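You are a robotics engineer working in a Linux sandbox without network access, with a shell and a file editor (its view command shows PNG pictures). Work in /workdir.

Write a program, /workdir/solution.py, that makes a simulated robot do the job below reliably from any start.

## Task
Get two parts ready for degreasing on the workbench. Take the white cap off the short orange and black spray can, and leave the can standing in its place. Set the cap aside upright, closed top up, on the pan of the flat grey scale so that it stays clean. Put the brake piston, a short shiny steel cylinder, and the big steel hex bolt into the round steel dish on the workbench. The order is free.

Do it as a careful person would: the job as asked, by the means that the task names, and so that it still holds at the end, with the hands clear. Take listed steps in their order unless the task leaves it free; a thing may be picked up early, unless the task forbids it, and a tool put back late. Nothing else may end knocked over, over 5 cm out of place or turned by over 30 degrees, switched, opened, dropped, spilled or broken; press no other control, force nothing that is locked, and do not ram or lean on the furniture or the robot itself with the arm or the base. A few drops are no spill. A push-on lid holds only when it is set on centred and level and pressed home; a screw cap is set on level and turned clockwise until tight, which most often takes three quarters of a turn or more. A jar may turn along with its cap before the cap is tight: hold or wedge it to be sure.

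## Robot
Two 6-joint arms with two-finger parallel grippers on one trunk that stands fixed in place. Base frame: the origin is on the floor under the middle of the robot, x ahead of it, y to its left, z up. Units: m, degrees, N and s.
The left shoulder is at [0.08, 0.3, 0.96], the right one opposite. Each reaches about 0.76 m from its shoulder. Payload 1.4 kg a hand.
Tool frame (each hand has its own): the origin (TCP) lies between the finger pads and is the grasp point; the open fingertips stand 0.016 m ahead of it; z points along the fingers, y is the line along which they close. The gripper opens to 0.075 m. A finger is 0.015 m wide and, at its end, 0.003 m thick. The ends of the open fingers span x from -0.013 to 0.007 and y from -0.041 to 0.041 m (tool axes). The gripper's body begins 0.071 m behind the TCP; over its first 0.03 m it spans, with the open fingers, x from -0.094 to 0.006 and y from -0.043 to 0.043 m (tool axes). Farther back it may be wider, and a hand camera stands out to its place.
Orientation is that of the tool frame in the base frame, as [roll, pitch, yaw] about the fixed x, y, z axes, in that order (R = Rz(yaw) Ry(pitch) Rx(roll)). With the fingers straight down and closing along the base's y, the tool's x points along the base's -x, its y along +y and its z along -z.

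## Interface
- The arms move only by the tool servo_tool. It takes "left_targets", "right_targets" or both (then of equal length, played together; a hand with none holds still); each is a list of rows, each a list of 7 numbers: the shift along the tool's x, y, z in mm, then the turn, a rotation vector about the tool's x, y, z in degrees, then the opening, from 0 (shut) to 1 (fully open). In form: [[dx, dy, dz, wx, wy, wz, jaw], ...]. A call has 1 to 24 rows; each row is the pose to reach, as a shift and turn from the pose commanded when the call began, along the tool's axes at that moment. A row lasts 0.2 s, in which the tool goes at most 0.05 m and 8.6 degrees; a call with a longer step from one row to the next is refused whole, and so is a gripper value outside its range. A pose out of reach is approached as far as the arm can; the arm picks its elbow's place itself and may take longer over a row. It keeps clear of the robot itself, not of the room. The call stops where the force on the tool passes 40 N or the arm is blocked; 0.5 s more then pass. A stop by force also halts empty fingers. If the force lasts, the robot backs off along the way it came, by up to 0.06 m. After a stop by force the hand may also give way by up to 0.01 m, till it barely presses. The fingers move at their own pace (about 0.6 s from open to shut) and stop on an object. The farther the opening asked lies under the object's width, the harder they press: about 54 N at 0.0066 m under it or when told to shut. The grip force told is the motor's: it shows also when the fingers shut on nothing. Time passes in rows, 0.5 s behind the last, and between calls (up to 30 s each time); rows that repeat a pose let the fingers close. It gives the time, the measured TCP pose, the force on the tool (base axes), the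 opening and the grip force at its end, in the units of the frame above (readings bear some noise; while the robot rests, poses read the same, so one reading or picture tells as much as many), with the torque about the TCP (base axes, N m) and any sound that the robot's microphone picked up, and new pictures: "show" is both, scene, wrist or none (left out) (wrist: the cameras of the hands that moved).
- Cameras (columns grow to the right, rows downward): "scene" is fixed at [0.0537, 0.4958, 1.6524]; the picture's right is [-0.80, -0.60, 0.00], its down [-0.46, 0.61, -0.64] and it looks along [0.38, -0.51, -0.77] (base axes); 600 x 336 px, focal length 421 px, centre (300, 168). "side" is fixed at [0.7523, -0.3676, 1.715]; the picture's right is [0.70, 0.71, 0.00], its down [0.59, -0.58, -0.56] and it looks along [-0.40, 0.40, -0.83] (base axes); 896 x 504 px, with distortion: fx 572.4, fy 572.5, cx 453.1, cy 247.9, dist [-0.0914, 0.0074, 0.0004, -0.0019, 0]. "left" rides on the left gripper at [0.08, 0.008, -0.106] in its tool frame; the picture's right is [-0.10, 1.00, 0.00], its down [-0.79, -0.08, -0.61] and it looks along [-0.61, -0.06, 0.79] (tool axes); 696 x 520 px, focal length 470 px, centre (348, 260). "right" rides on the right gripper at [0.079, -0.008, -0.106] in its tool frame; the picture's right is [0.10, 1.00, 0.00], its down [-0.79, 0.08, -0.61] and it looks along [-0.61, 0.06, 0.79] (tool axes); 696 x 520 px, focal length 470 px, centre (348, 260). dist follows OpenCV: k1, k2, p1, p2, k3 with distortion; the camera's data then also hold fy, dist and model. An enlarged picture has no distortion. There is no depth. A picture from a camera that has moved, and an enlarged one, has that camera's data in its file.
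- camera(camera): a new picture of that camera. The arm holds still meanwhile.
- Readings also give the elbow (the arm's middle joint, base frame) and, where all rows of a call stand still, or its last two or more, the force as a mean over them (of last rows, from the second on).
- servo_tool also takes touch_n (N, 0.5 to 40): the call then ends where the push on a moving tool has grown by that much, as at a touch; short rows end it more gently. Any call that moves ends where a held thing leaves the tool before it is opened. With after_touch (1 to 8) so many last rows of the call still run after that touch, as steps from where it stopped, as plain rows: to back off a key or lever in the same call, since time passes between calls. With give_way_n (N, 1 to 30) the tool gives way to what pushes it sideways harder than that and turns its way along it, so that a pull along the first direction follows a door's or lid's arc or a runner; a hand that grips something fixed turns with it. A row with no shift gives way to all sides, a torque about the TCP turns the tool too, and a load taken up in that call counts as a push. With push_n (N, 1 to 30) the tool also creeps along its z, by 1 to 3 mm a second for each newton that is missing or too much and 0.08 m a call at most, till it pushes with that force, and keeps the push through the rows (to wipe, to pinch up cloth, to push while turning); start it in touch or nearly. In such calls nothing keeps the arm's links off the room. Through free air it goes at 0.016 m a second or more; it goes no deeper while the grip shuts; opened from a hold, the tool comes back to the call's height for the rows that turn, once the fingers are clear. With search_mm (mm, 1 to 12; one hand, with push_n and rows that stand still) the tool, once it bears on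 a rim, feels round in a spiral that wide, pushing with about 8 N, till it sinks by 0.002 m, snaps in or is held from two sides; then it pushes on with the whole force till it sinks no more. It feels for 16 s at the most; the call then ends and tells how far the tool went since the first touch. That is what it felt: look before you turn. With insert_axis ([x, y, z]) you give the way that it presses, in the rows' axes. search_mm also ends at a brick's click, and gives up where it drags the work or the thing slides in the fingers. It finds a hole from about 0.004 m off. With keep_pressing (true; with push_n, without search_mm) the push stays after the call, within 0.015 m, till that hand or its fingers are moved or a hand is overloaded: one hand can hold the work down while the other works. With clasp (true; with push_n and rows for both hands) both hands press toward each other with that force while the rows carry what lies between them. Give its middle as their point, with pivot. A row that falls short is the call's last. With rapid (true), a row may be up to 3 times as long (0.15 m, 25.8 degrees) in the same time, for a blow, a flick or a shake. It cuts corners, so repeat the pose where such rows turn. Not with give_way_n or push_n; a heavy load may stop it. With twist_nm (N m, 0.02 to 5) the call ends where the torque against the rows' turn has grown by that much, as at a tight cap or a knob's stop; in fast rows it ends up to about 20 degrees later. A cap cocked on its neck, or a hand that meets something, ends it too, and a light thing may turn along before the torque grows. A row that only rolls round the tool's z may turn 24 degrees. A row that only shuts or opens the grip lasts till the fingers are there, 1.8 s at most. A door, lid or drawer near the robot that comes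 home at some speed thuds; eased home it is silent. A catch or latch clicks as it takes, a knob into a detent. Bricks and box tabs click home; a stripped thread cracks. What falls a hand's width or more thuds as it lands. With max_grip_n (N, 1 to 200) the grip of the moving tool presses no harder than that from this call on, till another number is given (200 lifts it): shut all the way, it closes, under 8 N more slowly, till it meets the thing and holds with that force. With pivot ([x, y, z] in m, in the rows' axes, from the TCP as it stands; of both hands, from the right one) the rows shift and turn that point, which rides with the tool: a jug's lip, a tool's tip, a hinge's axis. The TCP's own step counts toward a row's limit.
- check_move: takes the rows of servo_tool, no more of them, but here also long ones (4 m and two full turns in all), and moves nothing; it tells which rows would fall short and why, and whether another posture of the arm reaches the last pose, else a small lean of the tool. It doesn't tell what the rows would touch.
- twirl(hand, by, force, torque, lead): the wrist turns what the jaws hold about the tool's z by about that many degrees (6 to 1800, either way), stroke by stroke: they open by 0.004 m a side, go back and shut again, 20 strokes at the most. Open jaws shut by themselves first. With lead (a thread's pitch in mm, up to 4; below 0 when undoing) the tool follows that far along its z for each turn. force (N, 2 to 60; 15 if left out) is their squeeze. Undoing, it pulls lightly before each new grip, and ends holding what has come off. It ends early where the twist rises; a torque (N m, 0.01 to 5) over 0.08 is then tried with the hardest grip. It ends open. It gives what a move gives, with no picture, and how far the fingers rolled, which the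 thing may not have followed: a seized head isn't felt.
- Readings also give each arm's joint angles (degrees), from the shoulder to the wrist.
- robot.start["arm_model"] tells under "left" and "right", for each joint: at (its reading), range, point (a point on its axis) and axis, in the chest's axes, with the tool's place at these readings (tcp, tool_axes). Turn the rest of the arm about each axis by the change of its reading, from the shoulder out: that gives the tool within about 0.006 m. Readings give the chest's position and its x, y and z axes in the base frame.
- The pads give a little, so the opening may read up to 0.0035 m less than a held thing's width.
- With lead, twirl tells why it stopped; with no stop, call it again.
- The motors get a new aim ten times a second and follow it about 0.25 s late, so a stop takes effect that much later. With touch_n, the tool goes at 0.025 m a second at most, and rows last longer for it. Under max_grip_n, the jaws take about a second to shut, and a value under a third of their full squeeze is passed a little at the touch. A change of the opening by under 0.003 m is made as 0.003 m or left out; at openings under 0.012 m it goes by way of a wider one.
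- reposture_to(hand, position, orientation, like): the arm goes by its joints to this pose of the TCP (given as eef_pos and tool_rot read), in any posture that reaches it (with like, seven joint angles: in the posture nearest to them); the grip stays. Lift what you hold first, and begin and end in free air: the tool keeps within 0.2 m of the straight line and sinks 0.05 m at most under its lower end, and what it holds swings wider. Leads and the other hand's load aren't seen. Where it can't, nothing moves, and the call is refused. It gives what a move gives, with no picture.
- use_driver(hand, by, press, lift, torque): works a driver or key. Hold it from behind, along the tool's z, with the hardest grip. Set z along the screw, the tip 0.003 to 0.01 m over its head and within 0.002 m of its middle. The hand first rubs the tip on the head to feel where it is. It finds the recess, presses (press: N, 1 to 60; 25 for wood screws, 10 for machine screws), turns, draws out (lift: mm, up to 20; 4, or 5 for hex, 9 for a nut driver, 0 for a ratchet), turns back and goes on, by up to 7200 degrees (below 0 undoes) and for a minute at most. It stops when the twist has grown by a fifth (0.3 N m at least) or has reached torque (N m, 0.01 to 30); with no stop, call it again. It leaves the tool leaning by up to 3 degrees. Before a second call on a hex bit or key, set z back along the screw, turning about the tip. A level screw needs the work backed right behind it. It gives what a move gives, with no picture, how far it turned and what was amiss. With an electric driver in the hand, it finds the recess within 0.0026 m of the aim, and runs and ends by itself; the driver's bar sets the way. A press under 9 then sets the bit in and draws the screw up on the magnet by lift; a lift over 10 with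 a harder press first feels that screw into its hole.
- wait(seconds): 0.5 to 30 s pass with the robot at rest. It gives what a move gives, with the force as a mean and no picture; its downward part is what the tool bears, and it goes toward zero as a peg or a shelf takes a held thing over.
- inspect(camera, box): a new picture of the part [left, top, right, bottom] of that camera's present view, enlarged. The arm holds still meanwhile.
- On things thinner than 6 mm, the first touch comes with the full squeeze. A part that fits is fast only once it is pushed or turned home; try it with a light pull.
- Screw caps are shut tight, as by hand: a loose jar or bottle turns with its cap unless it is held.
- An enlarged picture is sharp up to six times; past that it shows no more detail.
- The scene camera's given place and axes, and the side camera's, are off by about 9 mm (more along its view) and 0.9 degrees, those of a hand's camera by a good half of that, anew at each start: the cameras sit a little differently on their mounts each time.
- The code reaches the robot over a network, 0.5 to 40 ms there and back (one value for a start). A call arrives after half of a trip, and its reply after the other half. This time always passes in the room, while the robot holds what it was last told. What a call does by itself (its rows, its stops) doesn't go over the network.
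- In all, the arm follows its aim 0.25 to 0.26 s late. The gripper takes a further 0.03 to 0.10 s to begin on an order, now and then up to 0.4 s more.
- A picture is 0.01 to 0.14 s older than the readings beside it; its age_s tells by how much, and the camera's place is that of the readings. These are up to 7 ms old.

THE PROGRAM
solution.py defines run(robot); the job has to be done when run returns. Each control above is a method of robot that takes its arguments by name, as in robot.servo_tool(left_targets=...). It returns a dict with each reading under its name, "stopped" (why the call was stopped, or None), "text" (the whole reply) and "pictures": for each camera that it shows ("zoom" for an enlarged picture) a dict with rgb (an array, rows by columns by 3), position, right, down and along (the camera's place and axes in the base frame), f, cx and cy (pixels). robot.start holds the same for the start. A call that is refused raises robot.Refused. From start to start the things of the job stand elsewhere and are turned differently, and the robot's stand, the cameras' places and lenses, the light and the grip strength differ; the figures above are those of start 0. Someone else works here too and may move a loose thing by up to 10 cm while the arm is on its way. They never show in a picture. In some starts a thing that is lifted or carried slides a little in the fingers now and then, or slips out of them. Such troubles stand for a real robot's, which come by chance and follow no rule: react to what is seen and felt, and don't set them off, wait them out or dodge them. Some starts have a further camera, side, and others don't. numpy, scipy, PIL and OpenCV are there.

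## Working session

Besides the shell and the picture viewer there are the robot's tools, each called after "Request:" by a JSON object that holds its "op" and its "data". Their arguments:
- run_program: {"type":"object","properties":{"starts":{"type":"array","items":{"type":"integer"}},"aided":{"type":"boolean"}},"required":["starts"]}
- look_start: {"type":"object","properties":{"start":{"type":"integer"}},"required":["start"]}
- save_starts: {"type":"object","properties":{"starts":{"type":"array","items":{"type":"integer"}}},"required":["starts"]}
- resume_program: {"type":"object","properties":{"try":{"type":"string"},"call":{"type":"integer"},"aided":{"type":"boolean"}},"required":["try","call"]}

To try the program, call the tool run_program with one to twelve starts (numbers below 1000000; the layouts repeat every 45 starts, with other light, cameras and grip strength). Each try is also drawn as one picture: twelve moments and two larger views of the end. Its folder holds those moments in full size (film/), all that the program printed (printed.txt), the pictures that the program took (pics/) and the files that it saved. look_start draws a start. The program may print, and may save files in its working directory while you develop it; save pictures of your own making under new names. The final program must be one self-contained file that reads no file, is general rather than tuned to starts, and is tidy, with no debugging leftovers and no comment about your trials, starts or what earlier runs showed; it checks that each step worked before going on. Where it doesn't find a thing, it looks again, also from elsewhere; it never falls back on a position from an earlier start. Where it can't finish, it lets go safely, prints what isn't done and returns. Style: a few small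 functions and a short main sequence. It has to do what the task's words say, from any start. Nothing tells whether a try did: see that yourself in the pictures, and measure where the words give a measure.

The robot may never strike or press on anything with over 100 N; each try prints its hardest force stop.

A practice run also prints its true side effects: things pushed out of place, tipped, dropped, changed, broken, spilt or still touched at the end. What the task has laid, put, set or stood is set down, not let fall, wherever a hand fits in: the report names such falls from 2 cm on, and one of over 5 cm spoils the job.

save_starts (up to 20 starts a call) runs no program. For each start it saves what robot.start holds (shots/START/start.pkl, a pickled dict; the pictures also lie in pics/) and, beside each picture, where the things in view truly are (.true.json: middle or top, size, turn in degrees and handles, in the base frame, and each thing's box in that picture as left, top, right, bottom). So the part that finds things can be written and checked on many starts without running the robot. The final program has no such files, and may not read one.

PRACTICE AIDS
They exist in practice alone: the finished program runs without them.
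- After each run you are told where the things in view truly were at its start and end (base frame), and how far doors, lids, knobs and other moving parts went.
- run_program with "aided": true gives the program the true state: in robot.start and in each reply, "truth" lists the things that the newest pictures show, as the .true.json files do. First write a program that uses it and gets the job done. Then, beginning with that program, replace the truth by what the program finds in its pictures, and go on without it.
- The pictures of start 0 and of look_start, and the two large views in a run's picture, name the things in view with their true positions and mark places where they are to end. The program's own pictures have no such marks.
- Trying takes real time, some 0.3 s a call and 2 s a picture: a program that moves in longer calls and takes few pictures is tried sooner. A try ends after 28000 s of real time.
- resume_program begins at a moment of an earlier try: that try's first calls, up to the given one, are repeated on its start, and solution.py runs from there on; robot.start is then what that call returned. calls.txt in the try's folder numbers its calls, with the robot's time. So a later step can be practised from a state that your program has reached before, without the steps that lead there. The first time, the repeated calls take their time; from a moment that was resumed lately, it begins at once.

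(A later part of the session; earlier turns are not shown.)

```bash
cd /workdir/dev; ls; cat mk.sh; wc -l src/*; cat src/a_geom.py src/b_view.py
```

```text
a.png
b.png
base.py
c1.png
c2.png
c3.png
c4.png
cache
carve.npy
carve.py
common.py
data.py
fitmodel.py
fixedcams.pkl
herr.pkl
herr.py
herr.txt
kin.py
map.npy
mk.sh
mkmap.py
o1.txt
o2.txt
old
reg.py
replay.py
sh.py
show.py
src
t_cal.py
t_col.py
t_crop.py
t_false.py
t_fing.py
t_fit.py
t_joint.py
t_list.py
t_mount.py
t_over.py
t_over2.py
t_plan.py
t_search.py
t_show.py
t_tips.py
t_wood.py
tips.py
twohand.py
#!/bin/bash
cd /workdir/dev/src; cat [a-f]_*.py $1 > /workdir/solution.py; cd /workdir; python -c "import solution"
  135 src/a_geom.py
  122 src/b_view.py
  146 src/c_find.py
  217 src/d_arm.py
  146 src/e_shop.py
  254 src/f_job.py
   66 src/z_dev.py
 1086 total
"""Spray cap onto the scale; brake piston and hex bolt into the steel dish.

The hands are calibrated against the scene camera by the grain of the bench top.
Things are found by matching their shapes in several views, and are looked at
again before every grip and set-down. Poses are 4 x 4 matrices in the base frame.
A spot is a thing's (x, y, z of its foot, yaw). Lengths are metres.
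"""
from functools import cached_property

import cv2
import numpy as np
from scipy.optimize import least_squares
from scipy.spatial.transform import Rotation

BENCH = 0.85
FULL_OPENING = 0.075
UPPER_ARM, FOREARM = 0.264, 0.2522
JOINT_LOW = np.radians([-140, -85, -30, -72, -86, -116])
JOINT_HIGH = np.radians([140, 115, 158, 100, 86, 116])
RANDOM = np.random.default_rng(0)


class Trouble(Exception):
    """A step did not work; the hands withdraw and the bench is looked over again."""


# ---------------------------------------------------------------- geometry

def grid(*axes):
    return np.stack(np.meshgrid(*axes, indexing="ij"), -1).reshape(-1, len(axes))


def shift(x, y, z):
    pose = np.tile(np.eye(4), np.broadcast(x, y, z).shape + (1, 1))
    pose[..., 0, 3], pose[..., 1, 3], pose[..., 2, 3] = x, y, z
    return pose


def turn(axis, angle):
    i, j = (axis + 1) % 3, (axis + 2) % 3
    pose = np.tile(np.eye(4), np.shape(angle) + (1, 1))
    pose[..., i, i] = pose[..., j, j] = np.cos(angle)
    pose[..., j, i], pose[..., i, j] = np.sin(angle), -np.sin(angle)
    return pose


def frame(position, rotation):
    pose = shift(*position)
    pose[:3, :3] = rotation.as_matrix()
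    return pose


def twist(six):
    return frame(six[:3], Rotation.from_rotvec(six[3:]))


def place(pose, points):
    """Points given in the axes of one pose, or of many, in the base frame."""
    return points @ np.swapaxes(pose[..., :3, :3], -1, -2) + pose[..., None, :3, 3]


def aim(point, heading, tilt, roll=0.0):
    """Tool pose with the fingers `tilt` degrees up from straight down."""
    return (shift(*np.moveaxis(point, -1, 0)) @ turn(2, np.radians(heading))
            @ turn(1, np.radians(180 - tilt)) @ turn(2, np.radians(roll)))


def raised(pose, up, back=0.0):
    """The pose moved up, and back along its fingers."""
    return shift(0, 0, up) @ pose @ shift(0, 0, -back)


def links(base, q):
    """Elbow, wrist and tool poses at the joint angles q."""
    q = np.moveaxis(q, -1, 0)
    shoulder = shift(*base) @ turn(2, q[0]) @ shift(0.02, 0, 0) @ turn(1, q[1])
    elbow = shoulder @ shift(0, 0, UPPER_ARM) @ turn(1, q[2])
    wrist = elbow @ shift(0, 0, FOREARM) @ turn(1, q[3])
    flange = wrist @ shift(0, 0, 0.074) @ turn(0, q[4]) @ turn(2, q[5])
    return elbow, wrist, flange @ shift(0.044, 0, 0.1663)


def joints(base, tool):
    """Joint angles for tool poses, and the reach that is left to spare."""
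    x, y, z = np.moveaxis((tool @ shift(-0.044, 0, -0.1663))[..., :3, 3] - base, -1, 0)
    yaw = np.arctan2(y, x)
    m = turn(2, -yaw) @ tool
    pitch = np.arctan2(m[..., 0, 2], m[..., 2, 2]) % (2 * np.pi)
    out, up = np.hypot(x, y) - 0.02 - 0.074 * np.sin(pitch), z - 0.074 * np.cos(pitch)
    cosine = (out ** 2 + up ** 2 - UPPER_ARM ** 2 - FOREARM ** 2) / (2 * UPPER_ARM * FOREARM)
    bend = np.arccos(np.clip(cosine, -1, 1))
    lean = np.arctan2(out, up) - np.arctan2(FOREARM * np.sin(bend), UPPER_ARM + FOREARM * np.cos(bend))
    q = [yaw, lean, bend, pitch - lean - bend, np.arcsin(np.clip(-m[..., 1, 2], -1, 1)),
         np.arctan2(m[..., 1, 0], m[..., 1, 1])]
    return np.stack(q, -1), UPPER_ARM + FOREARM - np.hypot(out, up)


def ball_gaps(balls, others):
    """For each ball (x, y, z, radius), the gap to the nearest of the others."""
    a, b = np.float32(balls), np.float32(others)
    squares = ((a[..., :3] ** 2).sum(-1)[..., None] + (b[..., :3] ** 2).sum(-1)[..., None, :]
               - 2 * a[..., :3] @ np.swapaxes(b[..., :3], -1, -2))
    return (np.sqrt(abs(squares)) - b[..., None, :, 3]).min(-1) - a[..., 3]


def drum_gaps(balls, drums):
    """For each ball, the gap to the nearest upright drum (x, y, bottom, top, bore, radius)."""
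    x, y, z, size = np.float32(np.moveaxis(balls, -1, 0))
    gaps = np.ones_like(x)
    for centre_x, centre_y, _, top, bore, radius in drums:
        off = np.hypot(x - centre_x, y - centre_y)
        out, up = np.maximum(off - radius, bore - off), z - top
        gaps = np.minimum(gaps, np.where((out > 0) & (up > 0), np.hypot(out, up), np.maximum(out, up)) - size)
    return gaps


def minimise(cost, *ranges, count):
    """The values within the ranges that cost least; cost takes an array for each of them."""
    low, high = np.transpose(ranges)
    trials = RANDOM.uniform(low, high, (count, len(ranges)))
    for spread in (0.15, 0.08, 0.04, 0.02):
        best = trials[np.argsort(cost(*trials.T))[:count // 40]]
        kin = np.repeat(best, 12, 0)
        trials = np.r_[best, np.clip(kin + RANDOM.normal(0, spread, kin.shape) * (high - low), low, high)]
    return trials[cost(*trials.T).argmin()]


def plan(margins, *ranges, count=2400):
    """Values that make all the margins good (1 is ample, 0 is none), and the least margin."""
    def cost(*values):
        short = np.maximum(1 - np.array(margins(*values)), 0)
        return (short ** 2 + 10 * np.maximum(short - 0.8, 0)).sum(0)

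    values = minimise(cost, *ranges, count=count)
    return values, min(margins(*values))


# ---------------------------------------------------------------- pictures

MAP_CORNER, MAP_CELL, MAP_SIZE = np.array([0.25, -0.6]), 0.001, (650, 1200)


def blur(image, sigma):
    return cv2.GaussianBlur(image, (0, 0), sigma)


def camera_pose(picture):
    axes = np.transpose([picture["right"], picture["down"], picture["along"]])
    return frame(picture["position"], Rotation.from_matrix(axes))


def lens_of(picture):
    return np.array([[picture["f"], 0, picture["cx"] - 0.5], [0, picture["f"], picture["cy"] - 0.5], [0, 0, 1]])


def on_bench(pose, rays):
    """Where rays, given in the axes of a camera at this pose, meet the bench."""
    rays = rays @ pose[:3, :3].T
    return pose[:3, 3] + rays * (BENCH - pose[2, 3]) / np.minimum(rays[:, 2:], -1e-6)


class View:
    """A picture, the pose of its camera, and which of its pixels are free to use."""

    def __init__(self, picture, pose):
        self.rgb, self.lens, self.pose = picture["rgb"], lens_of(picture), pose
        self.free = np.pad(np.ones(np.subtract(self.rgb.shape[:2], 2), np.uint8), 1)

    def rays(self, points):
        return (points - self.pose[:3, 3]) @ self.pose[:3, :3]

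    def project(self, points):
        seen = self.rays(points) @ self.lens.T
        return seen[..., :2] / np.maximum(seen[..., 2:], 1e-3)

    def pixels(self, seen):
        """Row and column indices of projected points; those outside fall on the border."""
        return tuple(np.clip(seen[..., 1 - k] + 0.5, 0, self.free.shape[k] - 1).astype(int) for k in (0, 1))

    def hide_balls(self, balls):
        for centre, depth, radius in zip(self.project(balls[:, :3]), self.rays(balls[:, :3])[:, 2], balls[:, 3]):
            if depth > 1.5 * radius:
                cv2.circle(self.free, tuple(centre.astype(int)), int(radius * self.lens[0, 0] / depth), 0, -1)
        return self

    def hide_drums(self, drums):
        for x, y, bottom, top, _, radius in drums:
            angle, z = grid(np.arange(24) * np.pi / 12, [bottom, top]).T
            rims = np.c_[x + radius * np.cos(angle), y + radius * np.sin(angle), z]
            rims = rims[self.rays(rims)[:, 2] > 0.01]
            if len(rims):
                cv2.fillConvexPoly(self.free, cv2.convexHull(np.int32(self.project(rims))), 0)

    @cached_property
    def edges(self):
        """Broad and sharp edge directions, as complex numbers of twice the angle."""
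        light = np.log(self.rgb + np.float32(0.1 * self.rgb.mean() + 2))
        fields = []
        for sigma, faint, rivals in ((1.3, 0.012, 1), (0.9, 0.02, 7)):
            gx, gy = (cv2.Sobel(blur(light, sigma), -1, dx, 1 - dx, scale=1 / 8) for dx in (1, 0))
            xx, xy, yy = (blur((a * b).mean(2), sigma) for a, b in ((gx, gx), (gx, gy), (gy, gy)))
            fields.append((yy - xx - 2j * xy) / (cv2.dilate(xx + yy, np.ones((rivals, rivals))) + faint ** 2))
        return fields

    @cached_property
    def colours(self):
        """How well each pixel answers to a few descriptions, from 0 to 1; plain is like its surroundings."""
        def tone(rgb):
            red, green, blue = np.moveaxis(np.log(rgb + np.float32(4)), -1, 0)
            return np.stack([(red - green) / 0.1, (red - blue) / 0.17, green / 0.5], -1)

        here = tone(blur(self.rgb, 1))
        around = tone(cv2.resize(cv2.medianBlur(self.rgb[::4, ::4].copy(), 41), self.free.shape[::-1]))
        plain = np.exp(-np.sum((here - around) ** 2, -1))
        wood = (abs(here[..., 0] - 1.7) < 2) & (abs(here[..., 1] - 3) < 2.5) & (here[..., 2] > 6.6)
        redness, warmth, light = np.moveaxis(here - np.median(here[wood] if wood.any() else here[0], 0), -1, 0)
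        maps = {"plain": plain, "odd": 1 - plain, "orange": np.minimum(redness, warmth) - 1, "green": -redness - 1,
                "dark": -2 * light, "pale": np.minimum(light + 1.5, 1.5 - warmth)}
        return {name: np.clip(values, 0, 1) for name, values in maps.items()}

    def grain(self):
        """Map of the bench's fine pattern at unit contrast, zero off the wood; columns run along x."""
        cells = np.c_[np.eye(3, 2) * MAP_CELL, np.r_[MAP_CORNER, BENCH] - self.pose[:3, 3]]
        warp = self.lens @ self.pose[:3, :3].T @ cells
        top = np.float32(cv2.warpPerspective(self.rgb, warp, MAP_SIZE, flags=cv2.WARP_INVERSE_MAP | cv2.INTER_LINEAR))
        rows, columns = np.ogrid[:MAP_SIZE[1], :MAP_SIZE[0]]
        top[warp[2, 0] * columns + warp[2, 1] * rows + warp[2, 2] <= 0] = 0
        red, green, blue = np.log(np.moveaxis(blur(top, 1.5), 2, 0) + 4)
        wood = (abs(red - green - 0.17) < 0.22) & (abs(green - blue - 0.33) < 0.28) & (green > 3.5)
        light = np.log(top.mean(2) + 8)
        band = blur(light, 1) - blur(light, 4)
        return band / np.sqrt(blur(band ** 2, 6) + 1e-5) * cv2.erode(np.uint8(wood), np.ones((5, 5)))


def map_points(cells):
    return np.c_[MAP_CORNER + MAP_CELL * cells, np.full(len(cells), BENCH)]


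def match_grain(view, reference, reach, half=20):
    """Bench points as the view has them, and where the reference map has them."""
    pattern, eye = view.grain(), view.pose[:3, 3]
    cells = grid(*(range(half, size - half, 24) for size in MAP_SIZE))
    pairs = []
    for u, v in cells[np.linalg.norm(map_points(cells) - eye, axis=1) < 3 * (eye[2] - BENCH)]:
        patch = pattern[v - half:v + half + 1, u - half:u + half + 1]
        if (patch != 0).mean() < 0.75:
            continue
        left, top = max(0, u - half - reach), max(0, v - half - reach)
        window = reference[top:v + half + reach + 1, left:u + half + reach + 1]
        _, best, _, (du, dv) = cv2.minMaxLoc(cv2.matchTemplate(window, patch, cv2.TM_CCORR))
        if best > 0.2 * patch.size:
            pairs.append([[u, v], [left + half + du, top + half + dv]])
    pairs = np.float32(pairs).reshape(-1, 2, 2)
    if len(pairs) >= 8:
        agree = cv2.findHomography(pairs[:, 0], pairs[:, 1], cv2.RANSAC, 2.5, maxIters=4000)[1]
        pairs = pairs[agree.ravel() > 0]
    return map_points(pairs[:, 0]), map_points(pairs[:, 1])
```

```bash
cd /workdir/dev; cat src/c_find.py src/d_arm.py
```

```text
# ---------------------------------------------------------------- shapes

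def arc(along, radius, count, span=150):
    """Points and tangents on a ring about the axis, centred on the side that faces the camera."""
    angle = np.radians(span) * ((np.arange(count) + 0.5) / count - 0.5)
    sin, cos = np.sin(angle), np.cos(angle)
    return np.c_[radius * sin, -radius * cos, np.full(count, along), cos, sin, 0 * sin]


def line(start, end, count):
    run = np.subtract(end, start)
    return np.c_[np.linspace(start, end, count), np.tile(run / np.linalg.norm(run), (count, 1))]


def flanks(start, end, radius, count):
    return np.concatenate([line([x, 0, start], [x, 0, end], count) for x in (radius, -radius)])


def rectangle(near, far, half, z, count):
    corners = np.array([[near, -half, z], [far, -half, z], [far, half, z], [near, half, z]])
    sides = zip(corners, np.roll(corners, 1, 0))
    return np.concatenate([line(0.9 * a + 0.1 * b, 0.1 * a + 0.9 * b, count) for a, b in sides])


class Shape:
    """A thing's edges, colours and bulk in its own axes.

    Round things have their axis along z; `lying` is the height of that axis where it is level.
    A match counts from the score `least` on, and a view counts in full from `detail` pixels a metre on.
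    """

    def __init__(self, outline, colours=(), bulk=(), least=0.4, detail=1000, turns=(0,), lying=None, boxy=False):
        self.parts = [(name, np.concatenate(rows)) for name, *rows in [("outline", *outline), *colours]]
        self.bulk, self.least, self.detail = np.array(bulk), least, detail
        self.turns, self.lying, self.boxy = np.radians(turns), lying, boxy

    def drums(self, spot):
        """The upright drums that enclose the thing; bulk holds their x, y, height, bore and radius."""
        centres = place(shift(*spot[:3]) @ turn(2, spot[3]), self.bulk[:, :3] * [1, 1, 0])
        return np.c_[centres, spot[2] + self.bulk[:, 2], self.bulk[:, 3:]]

    def frames(self, spots, eye):
        """The shape's axes at the spots; a round shape turns its -y side to the eye."""
        frames = shift(*(spots[:, :3] + [0, 0, self.lying or 0]).T) @ turn(2, spots[:, 3])
        if not self.boxy:
            axis = frames[:, :3, 0 if self.lying else 2].copy()
            side = np.cross(frames[:, :3, 3] - eye, axis)
            side /= np.linalg.norm(side, axis=1, keepdims=True)
            frames[:, :3, :3] = np.stack([side, np.cross(axis, side), axis], -1)
        return frames

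    def evidence(self, view, spots, sharp=False):
        """For each part and spot: the agreement with the view, and the share that is in sight."""
        frames = np.linalg.inv(view.pose) @ self.frames(spots, view.pose[:3, 3])
        to_picture, found = np.float32(view.lens @ frames[:, :3]), []
        for name, rows in self.parts:
            points = to_picture[..., :3] @ np.float32(rows[:, :3].T) + to_picture[..., 3:]
            seen = points[:, :2] / np.maximum(points[:, 2:], 1e-3)
            where = view.pixels(np.moveaxis(seen, 1, -1))
            if name == "outline":
                tangents = to_picture[..., :3] @ np.float32(rows[:, 3:].T)
                run = tangents[:, :2] - seen * tangents[:, 2:]
                run = run[:, 0] - 1j * run[:, 1]
                match = (view.edges[sharp][where] * run ** 2).real / (abs(run) ** 2 + 1e-9)
            else:
                match = view.colours[name][where]
            found.append([(match * view.free[where]).mean(1), view.free[where].mean(1)])
        detail = view.lens[0, 0] / np.linalg.norm(frames[:, :3, 3], axis=1)
        return np.array(found) * np.minimum(detail / self.detail, 1) ** 3 * np.clip(3 * found[0][1] - 0.6, 0, 1)

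    def sight(self, views, spot):
        return sum(self.evidence(view, spot[None])[0, 1, 0] for view in views)

    def score(self, views, spots, sharp=False):
        """Edge agreement over all the views, marked down where the colours are wrong."""
        match, sight = np.moveaxis(sum(self.evidence(view, spots, sharp) for view in views), 1, 0)
        colours = (match[1:] + 0.04) / (sight[1:] + 0.1)
        return match[0] / (sight[0] + 0.15) * np.minimum(0.2 + 1.2 * colours, 1).prod(0)

    def refine(self, views, spot, reach=0.005, rise=0.0):
        """Score and place of the best match close to the spot."""
        swing = (len(self.turns) > 1) / abs(self.parts[0][1][:, :3]).max()
        for step, spans in ((0.0012, (reach, reach, rise, 0.005 * bool(swing))),
                            (0.0005, 0.0015 * np.array([1, 1, bool(rise), bool(swing)]))):
            steps = grid(*(np.arange(-int(span / step), int(span / step) + 1) for span in spans))
            spots = spot + steps * step * [1, 1, 1, swing]
            spot = spots[self.score(views, spots, sharp=step < 0.001).argmax()]
        return self.score(views, spot[None])[0], spot

    def search(self, views, places):
        """Score and place of the best match at any of the places (x, y, z); each view proposes some."""
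        best = 0.0, np.r_[places[0], 0]
        for view in views:
            shown = places[view.free[view.pixels(view.project(places))] > 0]
            spots = np.c_[np.repeat(shown, len(self.turns), 0), np.tile(self.turns, len(shown))]
            if not len(spots):
                continue
            scores = np.concatenate([self.score([view], some) for some in np.array_split(spots, 1 + len(spots) // 20000)])
            for _ in range(6):
                proposed = spots[scores.argmax()]
                scores[np.linalg.norm(spots[:, :2] - proposed[:2], axis=1) < 0.02] = -1
                best = max(best, self.refine(views, proposed), key=lambda match: match[0])
            if best[0] > self.least + 0.12:
                break
        return best


SHAPES = {
    "can": Shape([flanks(0.01, 0.122, 0.033, 12), arc(0.128, 0.033, 12), arc(0.002, 0.033, 8)],
                 [("orange", arc(0.122, 0.033, 8, 120))], [(0, 0, 0.176, -1, 0.034)], least=0.36),
    "tall can": Shape([flanks(0.01, 0.27, 0.0325, 14), *(arc(z, 0.0325, 8) for z in (0.002, 0.044, 0.282))],
                      [("green", *(arc(z, 0.0325, 5, 120) for z in (0.06, 0.11, 0.19, 0.27)))],
                      [(0, 0, 0.32, -1, 0.04)], least=0.3),
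    "cap": Shape([arc(0.0445, 0.0318, 20, 360), flanks(0.005, 0.038, 0.033, 5), arc(0, 0.033, 10)],
                 [("pale", arc(0.02, 0.033, 6, 100), arc(0.046, 0.02, 6, 360))], [(0, 0, 0.046, -1, 0.034)]),
    "scale": Shape([rectangle(-0.072, 0.072, 0.075, 0.033, 6), rectangle(-0.125, 0.075, 0.08, 0.029, 6)],
                   [("dark", line([-0.119, -0.07, 0.029], [-0.119, 0.07, 0.029], 8))],
                   [(x, y, 0.033, -1, 0.045) for x in (-0.09, -0.025, 0.04) for y in (-0.045, 0, 0.045)],
                   least=0.45, turns=range(-12, 13, 3), boxy=True),
    "dish": Shape([arc(0.042, 0.074, 40, 360)], [], [(0, 0, 0.042, 0.068, 0.076), (0, 0, 0.027, 0.062, 0.07)], least=0.48),
    "piston": Shape([arc(0.03, 0.0167, 24, 360), flanks(0.008, 0.026, 0.017, 3), arc(0, 0.017, 4, 120)],
                    [("odd", arc(0.03, 0.013, 8, 360)), ("plain", flanks(0.005, 0.03, 0.026, 4))],
                    [(0, 0, 0.03, -1, 0.017)], least=0.44, detail=1200),
    "bolt": Shape([flanks(-0.012, 0.026, 0.005, 7), arc(0.03, 0.005, 3), arc(-0.0205, 0.0122, 10, 300),
                   arc(-0.03, 0.008, 3, 120)],
                  [("odd", flanks(-0.015, 0.026, 0.0025, 6)), ("odd", flanks(-0.027, -0.021, 0.007, 3)),
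                   ("plain", flanks(-0.003, 0.032, 0.014, 4), flanks(-0.042, -0.048, 0.003, 2)),
                   ("plain", flanks(0.039, 0.047, 0.002, 3))],
                  [(-0.023, 0, 0.018, -1, 0.012), *((x, 0, 0.013, -1, 0.007) for x in (-0.006, 0.004, 0.014, 0.024))],
                  least=0.27, detail=1400, turns=range(0, 360, 12), lying=0.008),
}
CAPPED_CAN = Shape([flanks(0.06, 0.168, 0.033, 16), arc(0.128, 0.033, 14), arc(0.1745, 0.0318, 14)],
                   [("orange", arc(0.122, 0.033, 8, 120))])
OPEN_FINGERS = Shape([line(np.multiply(start, [1, side, 1]), np.multiply(end, [1, side, 1]), count) / ([1000] * 3 + [1] * 3)
                      for side in (1, -1) for start, end, count in (
                          ((5, 37.5, 14.5), (-4, 37.5, 14.5), 4), ((-6, 37.5, 13), (-19, 37.5, -2.3), 5),
                          ((7, 40.2, 11.5), (7, 43.5, -8.5), 6), ((7, 45, -13), (7, 50.5, -28), 3),
                          ((6.5, 38, 14.5), (6.5, 39.3, 14.5), 2))], boxy=True)


def camera_mount(pictures, given):
    """The hand camera's pose on the tool, corrected by where the open fingers show in its pictures."""
    view = View({**pictures[0], "rgb": np.float32(np.mean([picture["rgb"] for picture in pictures], 0))}, given)
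    return shift(*-OPEN_FINGERS.refine([view], np.zeros(4), reach=0.014, rise=0.014)[1][:3]) @ given


# ---------------------------------------------------------------- arms

def chains(*rows):
    """Balls (x, y, z, radius) from rows of (first ball, last ball, count) in millimetres."""
    return np.concatenate([np.linspace(*row) for row in rows]) / 1000


FINGER = chains(([1, 2, 10, 6], [-5, 12, -52, 14], 6), ([-10, 4, -1, 8], [-50, 11, -46, 14], 5),
                ([-28, 12, -55, 14], [-83, 11, -60, 13], 4))
PALM = chains(*(([-8, y, -74, 15], [-80, y, -74, 15], 4) for y in (-28, 0, 28)),
              ([-46, 0, -100, 33], [-44, 0, -170, 31], 3), ([-5, 0, -120, 7], [60, 0, -120, 7], 6))
WRIST = chains(([0, 0, 0, 45], [-60, 0, 74, 45], 3))
LOWER_ARM = chains(([-20, 0, 0, 60], [-20, 0, 210, 50], 5))
NO_LOAD = np.zeros((0, 4))


def step_sizes(origin, poses):
    """Shift (mm) and turn (degrees) from origin to each pose, in the origin's axes."""
    relative = np.linalg.inv(origin) @ poses
    return np.c_[relative[:, :3, 3] * 1000, Rotation.from_matrix(relative[:, :3, :3]).as_rotvec(degrees=True)]


class Arm:
    """One arm, moved in true poses: its readings are corrected by the calibration."""

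    def __init__(self, robot, readings, name, side):
        self.robot, self.readings, self.name, self.side = robot, readings, name, side
        self.base = np.array([0.06, 0.3 * side, 0.96])
        self.opening, self.load = FULL_OPENING, NO_LOAD
        self.error = np.zeros(15)       # joint offsets, base shift, tool twist
        self.mount = np.linalg.inv(self.reading()) @ camera_pose(robot.start["pictures"][name])

    def width(self):
        return self.readings[f"{self.name}_grip_width"]

    def reading(self):
        spin = Rotation.from_euler("xyz", self.readings[f"{self.name}_tool_rot"], degrees=True)
        return frame(self.readings[f"{self.name}_eef_pos"], spin)

    def true(self, readings, error=None):
        error = self.error if error is None else error
        return links(self.base + error[6:9], joints(self.base, readings)[0] + error[:6])[2] @ twist(error[9:])

    def pose(self):
        return self.true(self.reading())

    def joints(self, poses):
        """Joint readings at true poses, and the reach that is left to spare."""
        q, spare = joints(self.base + self.error[6:9], poses @ np.linalg.inv(twist(self.error[9:])))
        return q - self.error[:6], spare

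    def slack(self, poses):
        """How far the poses lie within the arm's reach and its joints' ranges, as a length."""
        q, spare = self.joints(poses)
        return np.minimum(spare, 0.1 * np.minimum(q - JOINT_LOW, JOINT_HIGH - q).min(-1))

    def bearing(self, point):
        return np.degrees(np.arctan2(point[..., 1] - self.base[1], point[..., 0] - self.base[0]))

    def polar(self, radius, bearing, z, heading, tilt):
        """Tool pose about the shoulder; the angles count toward the robot's middle."""
        angle = np.radians(-self.side * bearing)
        point = np.r_[self.base[:2] + radius * np.array([np.cos(angle), np.sin(angle)]), z]
        return aim(point, -self.side * heading, tilt)

    def balls(self, poses=None, opening=None):
        """The balls that make up the arm and its load, the fingers first."""
        poses = self.pose() if poses is None else poses
        half = np.multiply.outer(self.width() if opening is None else opening, [0, 0.5, 0, 0])[..., None, :]
        elbow, wrist, _ = links(self.base, joints(self.base, poses)[0])
        rest = np.r_[self.load, PALM, [[0.086, 0.008 * self.side, -0.117, 0.015]]]
        parts = ((poses, FINGER + half), (poses, (FINGER + half) * [1, -1, 1, 1]), (poses, rest),
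                 (wrist, WRIST), (elbow, LOWER_ARM))
        centres = np.concatenate([place(pose, part[..., :3]) for pose, part in parts], -2)
        radii = np.r_[FINGER, FINGER, rest, WRIST, LOWER_ARM][:, 3:]
        return np.concatenate([centres, np.broadcast_to(radii, centres[..., :1].shape)], -1)

    def swing(self, start, goal, count):
        """Poses from start to goal, with all the joints turning evenly."""
        part = np.linspace(0, 1, count + 1)[1:, None]
        q = self.joints(start)[0][..., None, :] * (1 - part) + self.joints(goal)[0][..., None, :] * part
        return self.true(links(self.base, q)[2])

    def way(self, start, goal, count=300):
        """Poses from start to goal: straight if they are near, else by the joints."""
        step = step_sizes(start, goal[None])[0]
        if np.linalg.norm(step[:3]) > 90 or np.linalg.norm(step[3:]) > 20:
            return self.swing(start, goal, count)
        parts = np.linspace(0, 1, count + 1)[1:, None] * step
        poses = shift(*parts[:, :3].T / 1000)
        poses[:, :3, :3] = Rotation.from_rotvec(parts[:, 3:], degrees=True).as_matrix()
        return start @ poses

    def move(self, *goals, pace=1.0, **options):
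        """Go smoothly through the goals; returns why the arm was stopped, if it was."""
        stops = [self.pose(), *goals]
        path = np.concatenate([stops[:1], *(self.way(a, b) for a, b in zip(stops, stops[1:]))])
        path = links(self.base, self.joints(path)[0])[2]
        steps = step_sizes(path[:-1], path[1:])
        length = np.cumsum(np.maximum(np.linalg.norm(steps[:, :3], axis=1) / 38,
                                      np.linalg.norm(steps[:, 3:], axis=1) / 6.5)) / pace
        ease = (1 - np.cos(np.linspace(0, np.pi, int(length[-1] * 1.4) + 2)[1:-1])) / 2
        path = np.r_[[self.reading()], path[1:][np.r_[np.searchsorted(length, ease * length[-1]), -1]]]
        for first in range(0, len(path) - 1, 24):
            stopped = self.send(step_sizes(path[first], path[first + 1:first + 25]), **options)
            if stopped:
                return stopped

    def send(self, steps, **options):
        rows = [[*map(float, step), float(np.clip(self.opening / FULL_OPENING, 0, 1))] for step in steps]
        self.readings.update(self.robot.servo_tool(**{f"{self.name}_targets": rows}, **options))
        return self.readings["stopped"]

    def reach(self, *goals, pace=1.0, within=0.02):
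        """Go through the goals, then creep up to the last one; `within` may differ along the tool's axes."""
        for _ in range(5):
            stopped = self.move(*goals, pace=pace)
            if stopped:
                raise Trouble(f"the {self.name} hand was stopped: {stopped}")
            goals = goals[-1:]
            if np.all(abs(np.linalg.solve(self.pose(), goals[0])[:3, 3]) < within):
                break

    def lower(self, pose):
        """Feel the way down to the pose; friction can pass for a touch, so an early one is tried again."""
        for _ in range(3):
            if not self.move(raised(pose, -0.007), touch_n=4) or self.pose()[2, 3] < pose[2, 3] + 0.004:
                break

    def holds(self):
        return self.opening == 0 and self.width() > 0.004

    def take_load(self, balls):
        self.load = np.c_[place(np.linalg.inv(self.pose()), balls[:, :3]), balls[:, 3]]

    def grip(self, opening, **options):
        self.opening = opening
        self.send(np.zeros((2, 6)), **options)
        return self.width()

    def shot(self):
        return self.robot.camera(camera=self.name)["pictures"][self.name], self.reading(), self.width()

    def view(self, picture, reading, width):
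        pose = self.true(reading)
        return View(picture, pose @ self.mount).hide_balls(self.balls(pose, width))


class Eyes:
    """The scene camera, and the calibration of both hands against it."""

    def __init__(self, robot, arms):
        self.robot, self.arms = robot, arms
        self.plain = robot.start["pictures"]["scene"]
        self.size = np.array(self.plain["rgb"].shape[1::-1])
        self.given, self.error = camera_pose(self.plain), np.zeros(6)
        self.reference, self.pattern, self.samples = None, None, {arm: [] for arm in arms}

    def view(self, picture):
        view = View(picture, self.given @ twist(self.error))
        return view.hide_balls(np.concatenate([arm.balls() for arm in self.arms]))

    def part(self, corner):
        box = [int(value) for value in (*corner, *(corner + self.size // 3))]
        return self.robot.inspect(camera="scene", box=box)["pictures"]["zoom"]

    def close_up(self, point):
        centre = View(self.plain, self.given @ twist(self.error)).project(point)
        return self.view(self.part(np.clip(centre - self.size // 6, 0, self.size - self.size // 3).astype(int)))

    def whole(self):
        """The scene camera's whole picture, put together from enlarged parts."""
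        whole = {key: self.plain[key] * 3 for key in ("f", "cx", "cy")}
        whole["rgb"] = np.zeros((*self.size[::-1] * 3, 3), np.uint8)
        for corner in grid(range(3), range(3)) * (self.size // 3):
            part, (left, top), (width, height) = self.part(corner), corner * 3, self.size // 3 * 3
            warp = np.array([[1, 0, -left], [0, 1, -top], [0, 0, 1]]) @ lens_of(whole) @ np.linalg.inv(lens_of(part))
            whole["rgb"][top:top + height, left:left + width] = cv2.warpPerspective(
                part["rgb"], warp, (int(width), int(height)), borderMode=cv2.BORDER_REPLICATE)
        if self.reference is None:
            self.reference = View(whole, self.given)
            self.pattern = self.reference.grain()
        return whole

    def register(self, arm, shot):
        """Refine the calibration by a hand's picture, if enough of its grain is recognised."""
        fresh = not self.samples[arm]
        for nudge in np.radians(np.r_[[[0, 0, 0]], np.eye(3), -np.eye(3)] * 4)[:7 if fresh else 1]:
            view = arm.view(*shot)
            view.pose = view.pose @ twist(np.r_[0, 0, 0, nudge])
            here, there = match_grain(view, self.pattern, 60 if fresh else 35)
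            if len(here) >= (30 if fresh else 18):
                some = np.linspace(0, len(here) - 1, min(len(here), 50)).astype(int)
                self.samples[arm].append((shot[1], view.rays(here[some]), self.reference.rays(there[some])))
                return self.adjust()

    def adjust(self):
        """Fit the errors of the scene camera and both arms to all the matched grain."""
        arm_spread = [0.01, 0.01, 0.015, 0.05, 0.04, 0.03] + [0.012] * 3 + [0.002] * 3 + [0.01, 0.01, 0.04]
        spread = np.r_[[0.006] * 3, [0.009] * 3, arm_spread, arm_spread]

        def misfit(scaled):
            scene, *errors = np.split(scaled * spread, [6, 21])
            gaps, scene = [scaled], self.given @ twist(scene)
            for arm, error in zip(self.arms, errors):
                readings = np.reshape([sample[0] for sample in self.samples[arm]], (-1, 4, 4))
                for pose, (_, here, there) in zip(arm.true(readings, error) @ arm.mount, self.samples[arm]):
                    points = on_bench(pose, here)
                    scatter = 0.001 + np.sum((points - pose[:3, 3]) ** 2, 1, keepdims=True) / (pose[2, 3] - BENCH) / 150
                    gaps.append(((points - on_bench(scene, there))[:, :2] / scatter).ravel())
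            return np.concatenate(gaps)

        now = np.concatenate([self.error, *(arm.error for arm in self.arms)]) / spread
        fit = least_squares(misfit, now, max_nfev=8)
        self.error, self.arms[0].error, self.arms[1].error = np.split(fit.x * spread, [6, 21])
```

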